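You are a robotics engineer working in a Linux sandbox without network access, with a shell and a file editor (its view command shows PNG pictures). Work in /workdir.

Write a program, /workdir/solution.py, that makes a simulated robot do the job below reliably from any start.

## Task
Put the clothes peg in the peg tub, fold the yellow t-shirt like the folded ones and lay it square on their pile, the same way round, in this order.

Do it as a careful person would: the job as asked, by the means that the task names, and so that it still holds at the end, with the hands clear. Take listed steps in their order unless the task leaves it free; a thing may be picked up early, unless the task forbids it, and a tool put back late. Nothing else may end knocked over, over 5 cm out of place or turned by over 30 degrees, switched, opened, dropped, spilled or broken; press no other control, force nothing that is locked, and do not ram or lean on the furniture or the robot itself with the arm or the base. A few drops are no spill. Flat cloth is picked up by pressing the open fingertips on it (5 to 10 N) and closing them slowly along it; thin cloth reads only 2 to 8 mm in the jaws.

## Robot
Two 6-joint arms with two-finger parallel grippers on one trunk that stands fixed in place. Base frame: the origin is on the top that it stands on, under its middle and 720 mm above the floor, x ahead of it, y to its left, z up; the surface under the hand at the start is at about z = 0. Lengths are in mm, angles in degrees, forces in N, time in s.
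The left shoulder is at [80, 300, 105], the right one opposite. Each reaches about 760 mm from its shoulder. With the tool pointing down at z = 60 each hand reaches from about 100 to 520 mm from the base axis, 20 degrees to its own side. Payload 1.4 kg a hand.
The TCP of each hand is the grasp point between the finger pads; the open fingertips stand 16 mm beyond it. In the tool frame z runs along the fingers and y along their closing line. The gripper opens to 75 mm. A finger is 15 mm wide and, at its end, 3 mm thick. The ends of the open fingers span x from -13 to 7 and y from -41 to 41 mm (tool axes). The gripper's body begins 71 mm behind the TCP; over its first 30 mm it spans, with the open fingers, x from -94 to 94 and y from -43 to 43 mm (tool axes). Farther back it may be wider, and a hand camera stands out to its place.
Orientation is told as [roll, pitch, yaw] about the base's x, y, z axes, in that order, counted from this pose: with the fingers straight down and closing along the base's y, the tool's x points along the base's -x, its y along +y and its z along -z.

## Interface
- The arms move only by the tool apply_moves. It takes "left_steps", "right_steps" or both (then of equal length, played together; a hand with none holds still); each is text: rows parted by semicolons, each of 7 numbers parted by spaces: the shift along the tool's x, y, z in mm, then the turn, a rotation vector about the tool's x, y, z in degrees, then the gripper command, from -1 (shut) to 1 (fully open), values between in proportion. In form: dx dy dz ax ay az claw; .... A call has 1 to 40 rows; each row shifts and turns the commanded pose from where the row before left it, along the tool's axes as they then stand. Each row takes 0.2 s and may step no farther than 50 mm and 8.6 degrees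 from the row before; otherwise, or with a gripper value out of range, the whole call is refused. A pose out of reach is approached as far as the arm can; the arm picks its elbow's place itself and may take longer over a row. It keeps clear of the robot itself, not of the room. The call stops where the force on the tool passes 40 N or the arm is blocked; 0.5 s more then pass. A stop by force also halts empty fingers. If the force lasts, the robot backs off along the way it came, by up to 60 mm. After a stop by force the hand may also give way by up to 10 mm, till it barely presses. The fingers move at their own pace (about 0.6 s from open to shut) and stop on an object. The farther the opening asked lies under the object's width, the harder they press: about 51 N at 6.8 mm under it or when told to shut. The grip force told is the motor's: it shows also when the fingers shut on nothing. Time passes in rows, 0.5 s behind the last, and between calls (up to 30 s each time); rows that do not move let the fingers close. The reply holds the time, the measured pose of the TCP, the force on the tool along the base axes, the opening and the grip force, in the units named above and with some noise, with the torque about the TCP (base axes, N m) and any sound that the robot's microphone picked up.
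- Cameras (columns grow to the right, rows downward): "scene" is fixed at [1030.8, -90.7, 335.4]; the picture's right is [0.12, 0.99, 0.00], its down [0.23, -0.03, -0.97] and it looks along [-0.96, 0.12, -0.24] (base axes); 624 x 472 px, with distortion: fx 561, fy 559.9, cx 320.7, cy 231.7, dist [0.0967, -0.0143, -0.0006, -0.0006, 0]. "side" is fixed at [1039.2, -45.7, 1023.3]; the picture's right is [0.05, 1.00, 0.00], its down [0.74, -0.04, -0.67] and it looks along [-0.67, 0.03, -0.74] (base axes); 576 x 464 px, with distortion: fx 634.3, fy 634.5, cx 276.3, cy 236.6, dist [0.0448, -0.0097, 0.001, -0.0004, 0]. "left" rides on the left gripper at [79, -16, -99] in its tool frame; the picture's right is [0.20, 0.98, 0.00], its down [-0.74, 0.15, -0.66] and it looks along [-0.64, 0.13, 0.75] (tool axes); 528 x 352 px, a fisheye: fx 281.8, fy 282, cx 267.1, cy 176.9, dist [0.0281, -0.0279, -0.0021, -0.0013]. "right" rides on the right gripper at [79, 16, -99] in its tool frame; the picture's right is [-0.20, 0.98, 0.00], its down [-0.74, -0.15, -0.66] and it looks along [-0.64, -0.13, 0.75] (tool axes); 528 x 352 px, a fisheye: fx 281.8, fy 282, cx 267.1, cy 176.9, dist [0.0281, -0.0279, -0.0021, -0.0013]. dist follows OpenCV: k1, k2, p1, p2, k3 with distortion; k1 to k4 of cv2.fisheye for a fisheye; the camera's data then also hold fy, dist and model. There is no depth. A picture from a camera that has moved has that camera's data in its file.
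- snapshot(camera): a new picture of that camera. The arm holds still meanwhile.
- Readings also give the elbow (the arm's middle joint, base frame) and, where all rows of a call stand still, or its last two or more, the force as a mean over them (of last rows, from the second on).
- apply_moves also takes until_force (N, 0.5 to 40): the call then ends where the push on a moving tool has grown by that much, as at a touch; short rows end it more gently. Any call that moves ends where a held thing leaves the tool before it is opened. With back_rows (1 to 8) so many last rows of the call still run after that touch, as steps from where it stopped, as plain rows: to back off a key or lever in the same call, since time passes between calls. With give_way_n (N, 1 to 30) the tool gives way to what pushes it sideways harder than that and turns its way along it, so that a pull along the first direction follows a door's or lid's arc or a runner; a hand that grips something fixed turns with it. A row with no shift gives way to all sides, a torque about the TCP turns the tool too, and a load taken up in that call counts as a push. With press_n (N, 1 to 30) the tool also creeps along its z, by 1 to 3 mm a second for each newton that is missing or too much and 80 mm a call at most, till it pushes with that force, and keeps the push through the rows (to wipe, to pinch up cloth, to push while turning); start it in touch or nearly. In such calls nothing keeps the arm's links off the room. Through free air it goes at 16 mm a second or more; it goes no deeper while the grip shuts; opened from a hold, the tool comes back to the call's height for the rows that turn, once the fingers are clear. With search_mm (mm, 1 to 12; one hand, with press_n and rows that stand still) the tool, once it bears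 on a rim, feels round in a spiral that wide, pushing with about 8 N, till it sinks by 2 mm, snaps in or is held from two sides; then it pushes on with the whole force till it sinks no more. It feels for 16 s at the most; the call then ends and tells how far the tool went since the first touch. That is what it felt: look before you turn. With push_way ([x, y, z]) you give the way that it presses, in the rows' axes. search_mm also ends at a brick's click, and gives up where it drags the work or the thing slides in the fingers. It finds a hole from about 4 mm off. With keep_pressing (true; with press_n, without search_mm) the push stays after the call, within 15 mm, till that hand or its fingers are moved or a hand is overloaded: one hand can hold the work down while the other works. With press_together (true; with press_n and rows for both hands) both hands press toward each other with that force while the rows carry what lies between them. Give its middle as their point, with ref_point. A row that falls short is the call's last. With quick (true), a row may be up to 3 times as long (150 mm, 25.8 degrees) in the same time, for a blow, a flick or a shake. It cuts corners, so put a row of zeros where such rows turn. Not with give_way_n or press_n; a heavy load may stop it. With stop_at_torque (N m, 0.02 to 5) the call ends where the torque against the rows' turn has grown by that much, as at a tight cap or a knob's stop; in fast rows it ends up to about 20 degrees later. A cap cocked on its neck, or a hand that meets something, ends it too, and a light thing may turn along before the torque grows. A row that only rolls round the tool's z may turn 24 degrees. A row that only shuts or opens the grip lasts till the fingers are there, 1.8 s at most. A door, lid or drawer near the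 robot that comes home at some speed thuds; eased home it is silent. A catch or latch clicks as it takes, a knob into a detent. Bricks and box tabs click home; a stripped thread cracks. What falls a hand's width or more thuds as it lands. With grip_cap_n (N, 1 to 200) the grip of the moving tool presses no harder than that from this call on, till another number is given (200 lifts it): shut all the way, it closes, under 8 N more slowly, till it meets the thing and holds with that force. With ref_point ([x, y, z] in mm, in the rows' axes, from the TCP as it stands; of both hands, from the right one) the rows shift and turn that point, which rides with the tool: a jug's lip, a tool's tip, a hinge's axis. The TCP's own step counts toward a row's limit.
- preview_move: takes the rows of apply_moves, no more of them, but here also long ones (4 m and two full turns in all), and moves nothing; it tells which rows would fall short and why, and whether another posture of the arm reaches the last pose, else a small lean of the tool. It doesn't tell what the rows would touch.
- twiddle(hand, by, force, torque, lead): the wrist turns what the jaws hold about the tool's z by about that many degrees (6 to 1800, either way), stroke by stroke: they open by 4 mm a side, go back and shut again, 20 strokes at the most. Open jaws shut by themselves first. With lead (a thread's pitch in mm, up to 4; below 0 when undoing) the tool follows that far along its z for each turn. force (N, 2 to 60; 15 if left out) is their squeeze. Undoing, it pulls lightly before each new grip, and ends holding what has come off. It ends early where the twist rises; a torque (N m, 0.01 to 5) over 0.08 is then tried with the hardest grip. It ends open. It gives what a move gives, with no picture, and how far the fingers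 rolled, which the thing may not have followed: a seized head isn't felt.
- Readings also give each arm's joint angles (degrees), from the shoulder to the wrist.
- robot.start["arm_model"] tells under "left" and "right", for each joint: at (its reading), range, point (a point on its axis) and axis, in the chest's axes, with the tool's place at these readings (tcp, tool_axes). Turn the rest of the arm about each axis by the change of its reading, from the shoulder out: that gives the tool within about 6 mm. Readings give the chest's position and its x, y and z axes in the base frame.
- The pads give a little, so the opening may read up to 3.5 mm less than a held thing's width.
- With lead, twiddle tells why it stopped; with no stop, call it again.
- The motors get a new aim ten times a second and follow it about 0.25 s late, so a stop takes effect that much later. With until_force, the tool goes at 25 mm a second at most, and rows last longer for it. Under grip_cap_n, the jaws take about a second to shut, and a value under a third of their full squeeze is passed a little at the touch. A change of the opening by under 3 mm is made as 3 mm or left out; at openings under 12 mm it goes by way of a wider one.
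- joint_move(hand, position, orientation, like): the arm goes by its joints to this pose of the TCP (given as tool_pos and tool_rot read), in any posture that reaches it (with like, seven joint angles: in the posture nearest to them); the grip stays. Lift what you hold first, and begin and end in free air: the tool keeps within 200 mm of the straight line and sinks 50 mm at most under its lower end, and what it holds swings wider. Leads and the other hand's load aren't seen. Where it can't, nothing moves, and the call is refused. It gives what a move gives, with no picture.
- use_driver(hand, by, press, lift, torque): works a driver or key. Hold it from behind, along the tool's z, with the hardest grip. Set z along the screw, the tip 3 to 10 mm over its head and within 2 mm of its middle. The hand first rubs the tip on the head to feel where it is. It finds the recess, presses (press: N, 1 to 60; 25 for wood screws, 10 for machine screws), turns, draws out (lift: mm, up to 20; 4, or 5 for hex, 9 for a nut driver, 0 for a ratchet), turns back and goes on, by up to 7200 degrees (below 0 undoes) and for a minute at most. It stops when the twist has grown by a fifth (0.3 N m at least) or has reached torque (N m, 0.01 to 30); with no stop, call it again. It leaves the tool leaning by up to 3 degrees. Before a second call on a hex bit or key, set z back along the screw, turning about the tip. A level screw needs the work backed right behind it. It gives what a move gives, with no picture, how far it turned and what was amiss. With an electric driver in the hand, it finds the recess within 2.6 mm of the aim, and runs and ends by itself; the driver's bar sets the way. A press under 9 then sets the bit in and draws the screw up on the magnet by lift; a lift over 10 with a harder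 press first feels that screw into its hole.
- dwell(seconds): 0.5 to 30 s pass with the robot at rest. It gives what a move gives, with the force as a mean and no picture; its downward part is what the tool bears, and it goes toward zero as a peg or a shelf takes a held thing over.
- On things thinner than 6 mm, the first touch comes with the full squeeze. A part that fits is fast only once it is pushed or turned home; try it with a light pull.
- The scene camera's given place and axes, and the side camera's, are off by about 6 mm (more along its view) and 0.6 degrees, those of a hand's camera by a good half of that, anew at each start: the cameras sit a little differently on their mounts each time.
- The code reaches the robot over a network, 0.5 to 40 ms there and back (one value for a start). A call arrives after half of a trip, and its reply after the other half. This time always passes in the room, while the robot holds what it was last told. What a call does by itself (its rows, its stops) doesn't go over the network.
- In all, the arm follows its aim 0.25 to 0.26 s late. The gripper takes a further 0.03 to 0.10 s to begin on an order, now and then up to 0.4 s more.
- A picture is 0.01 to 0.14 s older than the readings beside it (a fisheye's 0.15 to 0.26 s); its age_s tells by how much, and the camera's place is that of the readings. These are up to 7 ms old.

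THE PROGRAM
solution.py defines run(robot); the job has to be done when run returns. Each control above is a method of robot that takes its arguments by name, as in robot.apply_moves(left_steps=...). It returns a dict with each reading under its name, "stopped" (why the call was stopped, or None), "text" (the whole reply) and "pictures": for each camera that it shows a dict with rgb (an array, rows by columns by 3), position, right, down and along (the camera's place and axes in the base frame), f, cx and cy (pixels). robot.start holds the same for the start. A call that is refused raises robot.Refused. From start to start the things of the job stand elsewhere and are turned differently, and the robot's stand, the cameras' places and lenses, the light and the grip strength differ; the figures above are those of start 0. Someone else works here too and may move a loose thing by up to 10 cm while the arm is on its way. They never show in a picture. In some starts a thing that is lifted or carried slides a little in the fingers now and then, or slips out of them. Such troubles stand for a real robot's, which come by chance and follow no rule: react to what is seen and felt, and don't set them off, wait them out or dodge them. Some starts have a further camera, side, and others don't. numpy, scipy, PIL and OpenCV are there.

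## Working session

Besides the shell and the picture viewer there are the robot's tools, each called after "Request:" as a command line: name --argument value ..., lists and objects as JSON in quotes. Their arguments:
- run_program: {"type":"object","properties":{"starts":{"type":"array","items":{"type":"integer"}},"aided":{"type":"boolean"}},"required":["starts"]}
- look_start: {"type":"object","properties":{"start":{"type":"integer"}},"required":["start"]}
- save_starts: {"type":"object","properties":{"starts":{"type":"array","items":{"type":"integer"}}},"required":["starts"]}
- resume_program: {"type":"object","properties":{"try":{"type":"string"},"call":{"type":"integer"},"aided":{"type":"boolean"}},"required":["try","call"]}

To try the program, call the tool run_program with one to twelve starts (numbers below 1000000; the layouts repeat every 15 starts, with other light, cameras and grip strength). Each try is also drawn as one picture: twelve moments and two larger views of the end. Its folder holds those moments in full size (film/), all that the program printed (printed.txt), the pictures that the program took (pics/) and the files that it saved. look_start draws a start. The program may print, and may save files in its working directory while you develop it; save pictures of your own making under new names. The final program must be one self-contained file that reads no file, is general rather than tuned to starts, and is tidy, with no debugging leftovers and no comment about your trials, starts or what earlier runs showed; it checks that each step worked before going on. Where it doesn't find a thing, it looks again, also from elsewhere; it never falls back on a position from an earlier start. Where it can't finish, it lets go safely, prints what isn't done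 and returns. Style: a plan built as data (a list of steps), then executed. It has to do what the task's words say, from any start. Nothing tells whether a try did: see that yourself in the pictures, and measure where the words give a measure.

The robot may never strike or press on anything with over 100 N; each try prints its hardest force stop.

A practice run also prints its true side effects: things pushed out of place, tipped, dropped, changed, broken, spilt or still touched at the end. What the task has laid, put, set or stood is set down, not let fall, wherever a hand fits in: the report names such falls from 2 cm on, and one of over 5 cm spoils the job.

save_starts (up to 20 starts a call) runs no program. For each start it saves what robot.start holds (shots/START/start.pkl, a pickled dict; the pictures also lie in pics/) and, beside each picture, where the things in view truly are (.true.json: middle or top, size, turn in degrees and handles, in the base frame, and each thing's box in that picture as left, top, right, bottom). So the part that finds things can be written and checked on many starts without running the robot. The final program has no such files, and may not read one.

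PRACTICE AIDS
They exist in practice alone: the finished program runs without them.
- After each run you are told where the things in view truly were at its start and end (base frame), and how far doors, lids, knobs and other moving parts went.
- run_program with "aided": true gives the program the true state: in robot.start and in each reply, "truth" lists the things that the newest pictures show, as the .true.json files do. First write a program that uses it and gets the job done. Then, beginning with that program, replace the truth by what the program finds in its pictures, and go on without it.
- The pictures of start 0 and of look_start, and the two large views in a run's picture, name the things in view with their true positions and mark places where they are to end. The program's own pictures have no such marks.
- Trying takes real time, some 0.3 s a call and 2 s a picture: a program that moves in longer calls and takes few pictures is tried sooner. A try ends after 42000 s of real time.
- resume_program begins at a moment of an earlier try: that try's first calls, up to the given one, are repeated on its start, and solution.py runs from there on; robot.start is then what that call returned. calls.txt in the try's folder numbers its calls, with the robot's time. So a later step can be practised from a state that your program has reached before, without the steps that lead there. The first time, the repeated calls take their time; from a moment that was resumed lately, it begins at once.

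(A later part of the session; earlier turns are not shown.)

View /workdir/view/a.png

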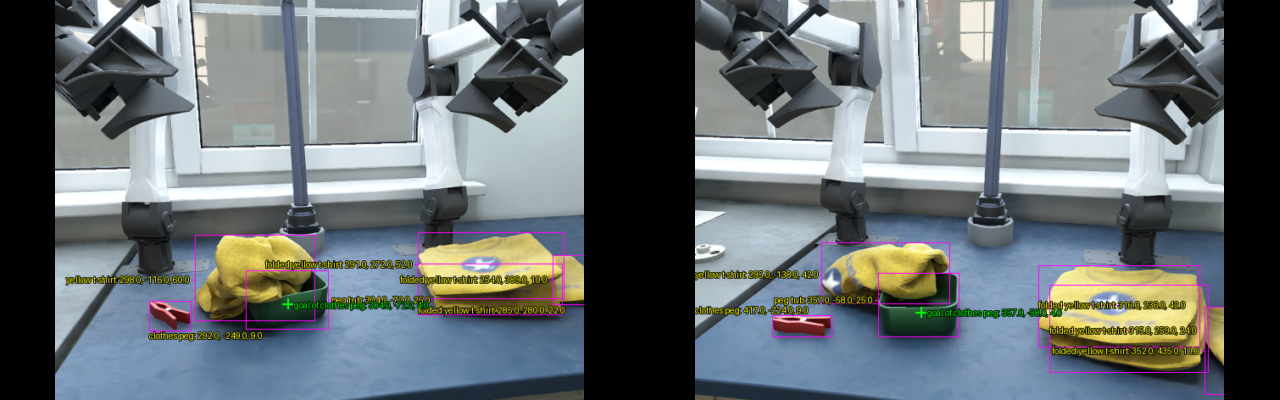

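```bash
cd /workdir; wc -l dev/src/*.py; cat dev/src/i_pile.py; cat dev/src/j_plan.py
```

```text
  301 dev/src/a_geo.py
  216 dev/src/b_hands.py
  124 dev/src/c_calib.py
  177 dev/src/d_vision.py
   94 dev/src/e_shirt.py
  310 dev/src/f_job.py
  248 dev/src/g_spread.py
   95 dev/src/h_fold.py
  185 dev/src/i_pile.py
   75 dev/src/j_plan.py
 1825 total


# ---------------------------------------------------------------- sliding the pile

SOLID = np.array([18.0, 10.0])  # the pile's shirts are so much longer and wider than they look
SPIN = 87.0  # the mean distance of the pile's weight from its middle
BODY = np.array([[-94, 43, -71], [-94, -43, -71], [-94, 43, -101], [-94, -43, -101], [95, 0, -110]])  # of the gripper
MOTOR = 46.0  # the radius of the wrist's outer motor, and how far out from the tool's axis its middle lies


@dataclass(frozen=True)
class Pusher:
    """A side of the fingers to push with."""
    twist: float  # the tool's heading, counted from the push's
    slope: float  # the tilt at which that side stands upright
    least: float  # the least tilt at which the gripper clears the pile
    opening: float
    half: float  # from the middle of the fingertips to that side


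BROAD = Pusher(180, 14, -24, OPEN, 10), Pusher(0, 34, 0, OPEN, 10)
NARROW = Pusher(90, 14, -24, 0, 3),


def to_walls(job, points):
    """How far points lie from the walls behind the table and on its left."""
    return (job.table.local(points) * [1, -1] + job.table.size / 2).min(-1)


def pushing(job, place, toward, offset, pusher, back=0.0):
    """The fingers behind the pile, their side as upright as the arm and the walls allow."""
    arm, heading, depth = job.hands.arms["left"], place.heading + toward, (place.size + SOLID)[toward // 90 % 2] / 2
    tilts = np.r_[pusher.slope:pusher.least - 1:-2.0]
    tools = np.array([swung(tool_axes(heading + pusher.twist), heading, tilt) for tilt in tilts])
    behind = depth + pusher.half + back + place.top * np.tan(np.radians(pusher.slope - tilts))
    tips = np.c_[place.middle + offset * unit(heading + 90) - behind[:, None] * unit(heading), np.full(len(tilts), 9.0)]
    tcps = tips - tools @ TIP
    motors = (tcps - tools @ (arm.hand + [0, 0, 35]))[:, :2] + MOTOR * unit(arm.azimuth(tips[0]))
    room = np.min([to_walls(job, motors) - MOTOR, to_walls(job, tips), *(to_walls(job, tcps + tools @ point) for point in BODY)], 0)
    fits = (arm.inverse(tcps, tools)[1] > MARGIN + 1) & (room > 10)
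    return Way(tips[fits.argmax()], tools[fits.argmax()], pusher.opening) if fits.any() else None


def push_ways(job, places, toward, offset, pushers):
    """The waypoints that push the pile through some places, if the arm gets to all of them."""
    for pusher in pushers:
        ways = [pushing(job, place, toward, offset, pusher, back) for place, back in
                ((places[0], 14), *product(places[1:], [0]), (places[-1], 16))]
        if all(ways):
            return ways
    return None


def plan_push(job, goal):
    """The steady push that brings the pile nearest to a goal: its waypoints, and where it leaves the pile."""
    pile, column, share = job.pile, job.hands.arms["left"].base, np.linspace(0, 1, 9)[:, None]
    faces = [toward for toward in (0, 90, 180, 270) if any(push_ways(job, [pile], toward, offset, BROAD) for offset in (0, -35, 35))]
    toward, slant, turned, length = (a.ravel() for a in np.meshgrid(faces, np.r_[-20:21:4.0], np.r_[-40:41:4.0], np.r_[15:440:15.0]))
    offsets = -SPIN ** 2 * np.radians(turned) / length - (pile.size + SOLID)[toward // 90 % 2] / 2 * np.tan(np.radians(slant))
    headings = pile.heading + share * turned
    middles = pile.middle + (share * length * np.sinc(share * turned / 360) * unit(toward + slant + (pile.heading + headings) / 2)).transpose(1, 2, 0)
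    beyond = [np.abs(((column - middles) * unit(headings.T + 90 * axis).T).sum(-1)) - pile.size[axis] / 2 for axis in (0, 1)]
    clear = np.hypot(*np.maximum(beyond, 0)).min(0) > min(72, pile.outside(column) - 2)
    order = np.argsort(np.linalg.norm(middles[-1] - goal.middle, axis=1) ** 2 + (2 * (headings[-1] - goal.heading)) ** 2
                       + (slant / 1.5) ** 2 + (offsets / 4) ** 2)
    for index in order[(clear & (np.abs(offsets) < 46) & (job.table.outside(middles[-1]) < -110))[order]][:500]:
        places = [replace(pile, middle=middle, heading=heading) for middle, heading in zip(middles[:, index], headings[:, index])]
        ways = push_ways(job, places, toward[index], offsets[index], BROAD)
        if ways:
            return ways, places[-1]
    raise Trouble("the left hand can't get behind the pile")


def see_pile(job):
    """Brings the pile's place up to date by the rim and the print of its top shirt."""
    pile = job.pile
    picture = job.view("left", at_height(pile.middle, pile.top), 380, opening=0)
    top = Cloth([picture], job.table, job.pack, pile.top)
    seen = top.rectangle(pile.heading)
    if top.badge is None or norm(seen.middle - pile.middle) > 130 or np.abs(seen.size - pile.size).max() > 70:
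        raise Trouble("the pile of folded t-shirts isn't to be seen")
    job.pile = replace(pile, middle=top.badge - BADGE @ seen.axes if job.pack else seen.middle, heading=seen.heading)


def push_pile(job, ways, place):
    """One push along the table, and a look at where it has left the pile."""
    first, *between, end, clear = ways

    def above(way, z, xy=None):
        return replace(way, tip=at_height(way.tip if xy is None else xy, z))

    job.go(left=[above(first, 190, job.pile.middle), above(first, 115)], right=[Way(joints=ASIDE), Way()], **FAST)
    job.go(left=[above(first, 65)])
    job.go(left=[first], fine=True, speed=120)
    job.pile = place
    job.go(left=[*between, end, Way(rows=2), clear], fine=True, touching=True, speed=110)
    job.go(left=[above(clear, 125), above(clear, 190, (clear.tip[:2] + place.middle) / 2)], **BRISK)
    see_pile(job)


def slide_pile(job, goal, within):
    """Pushes the pile till it stands on a goal, `within` so many mm and degrees."""
    for _ in range(5):
        if norm(job.pile.middle - goal.middle) < within[0] and abs(job.pile.heading - goal.heading) < within[1]:
            return
        push_pile(job, *plan_push(job, goal))
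    raise Trouble("the pile doesn't stand where it should")


def bring_pile(job):
    """Slides the pile off the wall, past the arm's column and up beside the folded shirt, where both hands reach it."""
    see_pile(job)
    job.pile_home = job.pile_home or job.pile
    if job.pile.middle[1] > 400 and not push_ways(job, [job.pile], 270, 0, BROAD):
        places = [replace(job.pile, middle=job.pile.point(0, across)) for across in np.r_[0:-101:-25]]
        ways = push_ways(job, places, 270, 0, NARROW)
        if ways:
            push_pile(job, ways, places[-1])
    y = job.pile.middle[1]
    if y > 400 and job.pile.point(0, 300 - y)[0] < 230:
        push_pile(job, *plan_push(job, replace(job.pile, middle=np.array([315, y - 30]), heading=-5.0)))
    slide_pile(job, replace(job.pile, middle=np.array([305, max(job.pack.middle[1] + 275, 240)]), heading=-15.0), (35, 20))


def put_pile_back(job):
    if job.pile_home:
        see_pile(job)
        slide_pile(job, job.pile_home, (22, 12))


# ---------------------------------------------------------------- on to the pile

PACK_HEIGHT = 18.0


def find_pack(job):
    """The folded shirt's silhouette and its rectangle, as seen from right above."""
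    job.go(right=[Way(joints=ASIDE)], **FAST)
    picture = job.view("left", at_height(job.pack.middle, 0), 430, opening=0)
    cloth = Cloth([picture], job.table, job.pile, PACK_HEIGHT)
    job.pack = cloth.rectangle(job.pack.heading)
    return cloth, job.pack


def check_pack(job):
    """The folded shirt has to be of the pile's size, with nothing sticking out and the print in its place."""
    cloth, pack = find_pack(job)
    if not (215 < pack.size[0] < 262 and 192 < pack.size[1] < 236):
        raise Trouble("the folded t-shirt isn't of the size of those on the pile")
    if pack.outside(cloth.rim).max() > 15:
        raise Trouble("something sticks out of the folded t-shirt")
    if cloth.badge is None or np.any(np.abs(pack.local(cloth.badge) - [25, -5]) > 22):
        raise Trouble("the folded t-shirt's front doesn't lie square on top")


def lay_on_pile(job, grip=45, depth=44):
    """Both hands take all layers at the collar's end, hang the fold over the pile's far edge and lay the rest down."""
    hands, pile, (cloth, pack) = job.hands, job.pile, find_pack(job)
    job.go(left=[Way(joints=LOOK)], **FAST)
    held = pack.point(grip - pack.size[0] / 2, 0)
    job.nip(10.0, **{hand: Nip(cloth.crossing(held, pack.heading + side * 90), pack.heading - side * 90, pack.heading, depth, 6)
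                     for hand, side in SIDE.items()})
    tips = np.array([pack.local(hands.tip(hand)) for hand in HANDS])
    radius, top = pack.size[0] / 2 - tips[:, 0].mean(), pile.top + 7

    def pair(frame, angle, z, wider=3.0, **more):
        """Both hands, with the pack raised about its fold."""
        cos, sin = unit(angle)
        return tuple(way(frame.point(tip[0] + radius * (1 - cos) - 8 * sin, tip[1] + side * wider), z + radius * sin,
                         frame.heading, 25 * sin, -side * 20 * cos, **more) for tip, side in zip(tips, (1, -1)))

    job.go_both([pair(pack, 15, 12), pair(pack, 40, 20), pair(pack, 60, 60), pair(pack, 75, top + 30)], holding=HANDS, speed=150)
    job.go_both([pair(pile, 90, top + 25)], holding=HANDS, speed=130, rest=2)
    job.go_both([pair(pile, angle, top + z) for angle, z in ((90, -5), (70, 0), (50, 4), (30, 10), (15, 14))], holding=HANDS, speed=150)
    job.go_both([pair(pile, 0, top + 14)], fine=True, speed=120)
    job.go_both([pair(pile, 0, top + 16, depth / 2 - 4, opening=depth - 6, rows=3), pair(pile, 0, top + 22, depth - 4),
                 pair(pile, 0, top + 100, depth)], fine=True, speed=130)


def check_pile(job):
    pass


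def take_off_pile(job):
    pass


# ---------------------------------------------------------------- the plan

def clear_hands(job):
    job.go(**{hand: [Way(joints=LOOK, opening=OPEN)] for hand in HANDS}, **FAST)


@dataclass
class Step:
    """A step raises Trouble where it finds that it hasn't worked; the plan then goes back and tries again."""
    aim: str
    action: object
    tries: int = 3
    back_to: object = None  # the action to go on with after a failure, if not the step's own
    remedy: object = None  # what has to be done before that
    needed: bool = True  # whether the steps after it depend on it


PLAN = [
    Step("find the table", look_round),
    Step("find the pile", find_the_pile, back_to=look_round),
    Step("put the clothes peg in the peg tub", put_peg_in_tub, tries=6),
    Step("set the peg tub aside", make_room, back_to=put_peg_in_tub, needed=False),
    Step("spread the t-shirt out", spread_shirt, tries=2),
    Step("fold the t-shirt's sides in", fold_sides, tries=6, back_to=spread_shirt),
    Step("fold the t-shirt in half", fold_in_half, tries=5, back_to=fold_sides),
    Step("get the t-shirt folded like those on the pile", check_pack, tries=6, back_to=spread_shirt, needed=False),
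    Step("lay the t-shirt on the pile", lay_on_pile, tries=4, back_to=check_pack),
    Step("get the t-shirt square on the pile", check_pile, tries=4, back_to=spread_shirt, remedy=take_off_pile),
]
TIDY_UP = [
    Step("put the peg tub back", put_tub_back, tries=4, needed=False),
    Step("take the hands clear", clear_hands),
]


def attempt(job, action):
    """Tells whether an action worked; where it didn't, the hands let go safely."""
    for work in action, Robot.recover:
        try:
            work(job)
            return work is action
        except (Trouble, job.hands.robot.Refused) as trouble:
            print(f"Trouble: {trouble}.")
    return False


def execute(job, plan):
    """Works through a plan; gives the aims that it didn't reach."""
    actions, failures, undone, index = [step.action for step in plan], [0] * len(plan), {}, 0
    while index < len(plan):
        step = plan[index]
        undone.pop(index, None)
        if attempt(job, step.action):
            index += 1
            continue
        failures[index] += 1
        if failures[index] < step.tries:
            if step.remedy:
                attempt(job, step.remedy)
            index = actions.index(step.back_to or step.action)
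        elif step.needed:
            undone.update({later: plan[later].aim for later in range(index, len(plan))})
            break
        else:
            undone[index] = step.aim
            index += 1
    return list(undone.values())


def run(robot):
    job = Robot(robot)
    undone = execute(job, PLAN) + execute(job, TIDY_UP)
    print("Not done: " + "; ".join(undone) + "." if undone else "The job is done.")
```

```bash
cd /workdir; cat dev/src/f_job.py; cat dev/x3.py; cat dev/mk.py
```

```text
# ---------------------------------------------------------------- the job

SIDE = dict(left=1, right=-1)
# Joint readings, alike for both arms.
LOOK = np.array([-15, -12, 93, 74, 31, 78.0])
ASIDE = np.array([-40, -20, 70, 70, 90, 0.0])
SURVEY = ([-4, 13, 39, 36, 34, -103], [20, 28, 30, 80, 94, -107], [17, 10, 79, 83, 99, -88], [60, -29, 120, 72, 146, -109],
          [52, -36, 84, 59, 124, 110], [-55, -32, 74, 82, 91, 106], [-4, 30, 65, 81, 49, 96], LOOK)
FAST = dict(quick=True, speed=500)
BRISK = dict(quick=True, speed=300)
HEM_X = 55.0  # the hem lies no nearer to the robot
HELD, FIRM = 0.25, 1.75  # mm between the jaws that tell of cloth, and of a whole ridge of it


@dataclass
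class Kind:
    """How a loose thing is told in the pictures."""
    name: str
    find: object
    colour: tuple
    level: float


PEG = Kind("clothes peg", find_peg, RED, PEG_HEIGHT / 2)
TUB = Kind("peg tub", find_tub, GREEN, TUB_HEIGHT)


@dataclass
class Nip:
    """A pinch at an edge: one finger stands on the cloth, the other sweeps the edge up to it."""
    edge: np.ndarray
    inward: float
    heading: float  # of the ridge between the jaws, at right angles to `inward`
    depth: float = 26.0
    thick: float = 3.0
    level: float = 0.0  # of what the cloth lies on

    @property
    def opening(self):
        return self.depth + 14


class Robot:
    """What the hands can do, and what they have seen."""

    def __init__(self, robot):
        self.hands = Hands(robot)
        self.pictures = []
        self.table = self.pile = self.pile_home = self.tub = self.tub_home = None
        self.bed = None  # where the shirt is to be spread: a frame at its hem
        self.shirt = None  # the same, where it has come to lie
        self.pack = None  # the folded shirt on the table

    def go(self, holding=(), **options):
        """Moves the hands named in the options; those in `holding` have to hold cloth after it."""
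        ways = {hand: options.pop(hand) for hand in HANDS if hand in options}
        if not self.hands.move(ways, **options):
            near = all(last.tip is not None and norm(self.hands.tip(hand) - last.tip) < 30 for hand, (*_, last) in ways.items())
            if self.hands.reading["stopped"] or not near:
                raise Trouble(f"a move was cut short ({self.hands.reading['stopped'] or 'out of reach'})")
        if options.get("fine") and not options.get("touching"):
            for hand, listed in ways.items():
                if self.hands.tip(hand)[2] > listed[-1].tip[2] + 12:
                    raise Trouble(f"something is in the way of the {hand} hand")
        for hand in holding:
            if self.hands.opening(hand) < HELD:
                raise Trouble(f"the {hand} hand holds no cloth")

    def go_both(self, pairs, **options):
        self.go(**dict(zip(HANDS, zip(*pairs))), **options)

    @property
    def middle(self):
        """The y about which the shirt is handled."""
        return self.bed.point(LENGTH / 2, 0)[1]

    def view(self, hand, spot, height, offset=(0.0, 0.0), opening=None):
        joints = self.hands.vantage(hand, spot, height, self.table, offset,
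                                    self.hands.aperture[hand] if opening is None else opening)
        self.go(**{hand: [Way(joints=joints, opening=opening)]}, rest=1, **FAST)
        return self.hands.picture(hand)

    def overlook(self):
        turned = {hand: LOOK - [side * self.middle / 6, 0, 0, 0, 0, 0] for hand, side in SIDE.items()}
        self.go(**{hand: [Way(joints=turned[hand], opening=OPEN)] for hand in HANDS}, rest=1, **FAST)
        return [self.hands.picture(hand) for hand in HANDS]

    def cloth(self, z=3.0):
        """The shirt's silhouette; where the usual look doesn't show it, the hands look at the table's ends."""
        pictures = self.overlook()
        for hand, side in SIDE.items():
            if not silhouettes(pictures, self.table, self.pile, z)[0]:
                pictures += [self.view(hand, np.array([300, side * 380, 0]), 450)]
        return Cloth(pictures, self.table, self.pile, z)

    def clearance(self, xy):
        """How much room the tub and the pile leave to the fingers."""
        return np.minimum(self.tub.outside(xy), self.pile.outside(xy) + 10)

    def stance(self, hand, nip):
        """The heading, tilt and lean for a nip that the arm reaches with its elbow well bent."""
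        arm, side = self.hands.arms[hand], np.sign(wrap(nip.inward - nip.heading))
        turned, tilt, off = (a.ravel() for a in np.meshgrid(np.r_[-60:61:5.0], np.r_[-20:56:2.5], np.r_[-6:25:3.0]))
        lean = bearing([nip.opening, nip.thick]) + off
        tools = tool_axes(nip.heading + turned, tilt, side * lean)
        cost = np.abs(turned) + turned ** 2 / 40 + 0.4 * np.abs(tilt) + np.maximum(2.5 * off, -4 * off)
        for z in 0, 70:
            joints, margin = arm.inverse(at_height(nip.edge, nip.level + z) - tools @ TIP, tools)
            cost += 30 * np.maximum(MARGIN + 2 - margin, 0) + 4 * np.maximum(42 - joints[:, 2] - arm.crook, 0)
        best = cost.argmin()
        return nip.heading + turned[best], tilt[best], side * lean[best]

    def nip(self, force=7.0, **nips):
        """Takes hold of the cloth's edge with one hand or both; gives each hand's heading and tilt."""
        if any(self.clearance(nip.edge) < 35 for nip in nips.values() if not nip.level):
            raise Trouble("the cloth lies too close to the tub or the pile")
        stances = {hand: self.stance(hand, nip) for hand, nip in nips.items()}

        def ways(*stages):
            listed = {}
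            for hand, nip in nips.items():
                heading, tool = stances[hand][0], tool_axes(*stances[hand])
                inward = unit(heading + np.sign(wrap(nip.inward - nip.heading)) * 90)
                listed[hand] = []
                for z, opening, more in stages:
                    opening = opening or nip.opening
                    xy = nip.edge + inward * (nip.depth - opening / 2 - 2)
                    listed[hand].append(Way(at_height(xy, nip.level + z + dip(tool, opening)), tool, opening, **more))
            return listed

        z, sweep = -1, int(np.ceil(max(nip.opening for nip in nips.values()) / 17))
        self.go(**ways((120, None, {}), (75, None, {})), **FAST)
        self.go(**ways((38, None, {})))
        for enough in FIRM, FIRM, HELD:
            self.go(**ways((15, None, {})), fine=True)
            swept = self.hands.move(ways((z + 2, None, dict(press=force - 1, rows=2)), (z, 12, dict(press=force, rows=sweep)),
                                         (z - 1, 4, dict(press=force))), fine=True, touching=True)
            nips = {hand: replace(nip, edge=nip.edge + 12 * swept * unit(nip.inward))
                    for hand, nip in nips.items() if not (swept and self.hands.opening(hand) > enough)}
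            if not nips:
                return {hand: stance[:2] for hand, stance in stances.items()}
            z += -3 if swept else 3
            self.go(**{hand: [self.hands.shifted(hand, [0, 0, 6], opening=max(30, self.hands.opening(hand)), rows=2), listed[0]]
                       for hand, listed in ways((35, None, {})).items()}, speed=150)
        raise Trouble(f"the {min(nips)} hand caught no cloth")

    def let_go(self, hands=HANDS, away=(0.0, 0.0), opening=32.0, up=90.0):
        self.go(**{hand: [Way(opening=opening), self.hands.shifted(hand, at_height(np.multiply(away, [1, SIDE[hand]]), up))]
                   for hand in hands}, **BRISK)

    def recover(self):
        """Sets down on the table whatever the hands still hold, lets go and lifts them clear."""
        hands, ways = self.hands, {}
        for hand in HANDS:
            tip = hands.tip(hand)
            if HELD < hands.opening(hand) < 30 and tip[2] > 45 and self.bed:
                xy = np.array([np.clip(tip[0], 240, 360), np.clip(tip[1], self.middle - 200, min(self.middle + 200, pile_edge(self) - 120))])
                ways[hand] = [hands.aloft(hand, xy, z, 0) for z in (max(tip[2], 140), 45)]
        if ways:
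            hands.move(ways, **BRISK)
        for hand in HANDS:
            up = max(0, 150 - hands.tip(hand)[2])
            hands.move({hand: [Way(opening=max(45, hands.opening(hand))), hands.shifted(hand, [0, 0, up])]}, grip_cap_n=200)


def look_round(job):
    """Checks the arms against their cameras and finds the table."""
    hands, pictures = job.hands, []
    job.go(**{hand: [hands.shifted(hand, [0, 0, 130])] for hand in HANDS})
    for joints in SURVEY:
        job.go(left=[Way(joints=joints)], right=[Way(joints=joints)], rest=2, **FAST)
        pictures += [hands.picture(hand) for hand in HANDS]
    calibrate(hands.arms, pictures)
    job.table = find_table(pictures)
    job.pictures = pictures


def look_at_pile(job, rough):
    """Whether a closer look shows a rectangle with a print there; that is the top of the pile."""
    spot = at_height(rough.middle, rough.top)
    pictures = [job.view("left", spot, 380, offset) for offset in ((90, -150), (0, 0))]
    calibrate(job.hands.arms, job.pictures + pictures)
    for pile, fill in find_piles(pictures, job.table, level_of(pictures, rough)):
        badge = find_badge(pile.outside(GRID) < -25, coloured(pictures[1:], YELLOW, pile.top)[1])
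        if fill > 0.76 and norm(pile.middle - rough.middle) < 130 and badge is not None and norm(pile.local(badge) - BADGE) < 40:
            job.pile = pile
            return True
    return False


def find_bed(pile):
    """Where to spread the shirt, turned no more than it takes for the fingers at its sleeve to clear the pile."""
    beds = [Box(np.array([HEM_X - 0.4 * heading, 0.6 * heading]), heading, np.zeros(2)) for heading in np.r_[0:-25:-2.0]]
    return next((bed for bed in beds if pile.outside(bed.point(*SLEEVE.T)).min() > 38), beds[-1])


def find_the_pile(job):
    for rough, _ in find_piles(job.pictures, job.table, 40.0):
        if look_at_pile(job, rough):
            job.bed = find_bed(job.pile)
            job.go(left=[Way(joints=LOOK)], **FAST)
            return
    raise Trouble("the pile of folded t-shirts isn't to be seen")


def spot(job, kind, rough):
    """Looks at a thing from above, first where it is thought to be, then over the rest of the table."""
    spots = [] if rough is None else [(rough.middle, 280)]
    for xy, height in spots + [((300, y), 450) for y in (-200, -400, 0)]:
        found = kind.find([job.view("right", at_height(xy, 0), height)], job.table)
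        if found and norm(found.middle - xy) > 45:
            found = kind.find([job.view("right", at_height(found.middle, 0), 280)], job.table)
        if found:
            return found
    raise Trouble(f"the {kind.name} isn't to be seen")


def hover(job, kind, thing, ways):
    """Brings the right hand over a thing, and follows it if it has been moved meanwhile; gives its place."""
    for _ in range(4):
        job.go(right=ways(thing), rest=1, **FAST)
        if lies_in(job.hands.picture("right"), job.table, thing, kind.colour, kind.level):
            return thing
        thing = spot(job, kind, thing)
    raise Trouble(f"the {kind.name} isn't where it was seen")


def handy(job, hand, xy, heading, period):
    """The heading, of those that are as good, that suits the wrist best."""
    azimuth = job.hands.arms[hand].azimuth(xy)
    return azimuth + wrap(heading - azimuth, period)


def peg_in_tub(job, rough):
    """Finds the tub anew, and tells whether the peg lies in it."""
    job.tub = spot(job, TUB, rough)
    return lies_in(job.hands.picture("right"), job.table, replace(job.tub, size=job.tub.size - 20), RED, PEG.level)


def put_peg_in_tub(job):
    hands = job.hands

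    def over(box, period, z, opening=None):
        tool = tool_axes(handy(job, "right", box.middle, box.heading, period))
        tool = hands.arms["right"].within_reach(at_height(box.middle, 60), tool)[1]
        return Way(at_height(box.middle, z + dip(tool, 45)), tool, opening)

    job.go(right=[Way(opening=OPEN)], grip_cap_n=200)
    if peg_in_tub(job, job.tub or find_tub(job.pictures, job.table)):
        return
    peg = spot(job, PEG, find_peg(job.pictures, job.table))
    peg = hover(job, PEG, peg, lambda peg: [over(peg, 180, z, 60) for z in (130, 65)])
    job.go(right=[over(peg, 180, 35)])
    job.go(right=[over(peg, 180, 3)], fine=True, speed=120)
    job.go(right=[Way(opening=0)], grip_cap_n=15, touching=True)
    job.go(right=[hands.shifted("right", [0, 0, 110])])
    tub = hover(job, TUB, spot(job, TUB, job.tub), lambda tub: [over(tub, 90, 120)])
    if hands.opening("right") < 4:
        raise Trouble("the clothes peg isn't in the hand")
    job.go(right=[over(tub, 90, 75)])
    job.go(right=[over(tub, 90, 8)], fine=True, speed=120)
    job.go(right=[Way(opening=42), over(tub, 90, 110), Way(opening=OPEN)], grip_cap_n=200)
    if not peg_in_tub(job, tub):
        raise Trouble("the clothes peg isn't in the tub")


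def carry_tub(job, goal):
    """Carries the tub by a wall, and sets it down on a goal."""
    hands, hand, tub = job.hands, "right", job.tub
    goal, arm = goal.facing(tub.heading), hands.arms[hand]

    def grip(box, wall, flip, z, **more):
        return way(box.middle + (tub.size.mean() / 2 - 2) * unit(box.heading + wall), z, box.heading + wall + flip, **more)

    def ease(choice):
        ways = [grip(box, *choice, 45) for box in (tub, goal)]
        joints, margin = arm.inverse(np.array([w.tip - w.tool @ TIP for w in ways]), np.array([w.tool for w in ways]))
        return min(margin.min(), 25) - np.abs(joints[:, 5]).max() / 20

    choice = max(((wall, flip) for wall in (0, 90, 180, 270) for flip in (90, -90)), key=ease)
    tub = hover(job, TUB, tub, lambda found: [grip(found.facing(tub.heading), *choice, 125, opening=36)]).facing(tub.heading)
    job.tub_home = job.tub_home or tub
    job.go(**{hand: [grip(tub, *choice, 75)]})
    job.go(**{hand: [grip(tub, *choice, 28)]}, fine=True, speed=120)
    job.go(**{hand: [Way(opening=0)]}, grip_cap_n=25, touching=True)
    if hands.opening(hand) < HELD:
        raise Trouble("the peg tub isn't in the hand")
    job.go(**{hand: [grip(tub, *choice, 42), grip(goal, *choice, 42)]}, speed=150)
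    job.go(**{hand: [grip(goal, *choice, 27)]}, speed=80, fine=True, touching=True)
    job.go(**{hand: [Way(opening=30), grip(goal, *choice, 130), Way(opening=OPEN)]}, grip_cap_n=200)
    if not peg_in_tub(job, goal):
        raise Trouble("the clothes peg isn't in the tub")
    if norm(job.tub.middle - goal.middle) > 20 or abs(wrap(job.tub.heading - goal.heading, 90)) > 15:
        raise Trouble("the peg tub doesn't stand where it should")


def make_room(job):
    """Sets the tub aside, in the table's front right corner."""
    corner = replace(job.table, middle=job.table.corners(-62)[1])
    if norm(job.tub.middle - corner.middle) > 25:
        carry_tub(job, corner)


def put_tub_back(job):
    if job.tub_home:
        job.tub = spot(job, TUB, job.tub)
        if norm(job.tub.middle - job.tub_home.middle) > 15 or abs(wrap(job.tub.heading - job.tub_home.heading, 90)) > 10:
            carry_tub(job, job.tub_home)
def print(*a): say('P:',*[str(x)[:130] for x in a])
def slabs(): return ' '.join(f"{I(THINGS[k]['centre'][:2])}{THINGS[k]['yaw']-90:.0f}" for k in sorted(THINGS) if k.startswith('folded'))
_pp=push_pile
def push_pile(job,w,p):
    a=job.pile; c=p.middle-a.middle
    tl=[round(np.degrees(np.arcsin(x.tool[:2,2]@c/norm(c)))) for x in w]
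    say('PUSH',I(a.middle),round(a.heading),'->',I(p.middle),round(p.heading),'sl',round(wrap(bearing(c)-(a.heading+p.heading)/2,90)),'at',I(a.local(w[0].tip)),'tw',round(wrap(bearing(w[0].tool[:,1])-90-bearing(c))/90)*90,'tilt',tl[0],tl[len(tl)//2],tl[-1]); _pp(job,w,p)
_sp=see_pile
def see_pile(job):
    try: _sp(job)
    finally: p=job.pile; say('SEEN',I(p.middle),round(p.heading),'true',slabs())
def pushes(job):
    job.tub=Box(np.array([480,-300.]),0,np.array([100.,100])); c=job.cloth(); h=job.hands
    take_up(job,left=corner_nip(job,'left',c,c.around(c.rim.mean(0),90)+[60,0]))
    job.go(left=[h.aloft('left',xy,z,-30) for xy,z in (((330,150),450),((300,-120),450),((300,-120),120))],right=[Way(joints=ASIDE),Way(),Way()],**BRISK); job.let_go(['left'],opening=60)
    c=job.cloth(); job.pack=Box.round(c.rim,20); job.pack.middle[1]=min(job.pack.middle[1],5)
    say('==',I(job.pack.corners())); attempt(job,bring_pile); job.pack=None
    say('== back'); attempt(job,put_pile_back)
    clear_hands(job)
# usage: mk.py exp.py[,more.py] "step1 step2 ..." [run_dir_name step_name]
import sys,glob,base64,zlib
src=''.join(open(f).read() for f in sorted(glob.glob('/workdir/dev/src/*.py')))
src+=open('/workdir/dev/dbg.py').read()+open('/workdir/dev/harness.py').read()
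for f in sys.argv[1].split(','): src+=open('/workdir/dev/'+f).read()
if len(sys.argv)>3:
    f=sorted(glob.glob(f'/workdir/runs/{sys.argv[3]}/state_*_{sys.argv[4]}.pkl'))[-1]
    src+=f"\nRESUME={base64.b64encode(zlib.compress(open(f,'rb').read())).decode()!r}\n"
    print('resume',sys.argv[3],'call',int(f.split('state_')[1].split('_')[0]))
src+=f"\ndef run(robot): play(robot,[{','.join(sys.argv[2].split())}])\n"
open('/workdir/solution.py','w').write(src)
compile(src,'s','exec')
```

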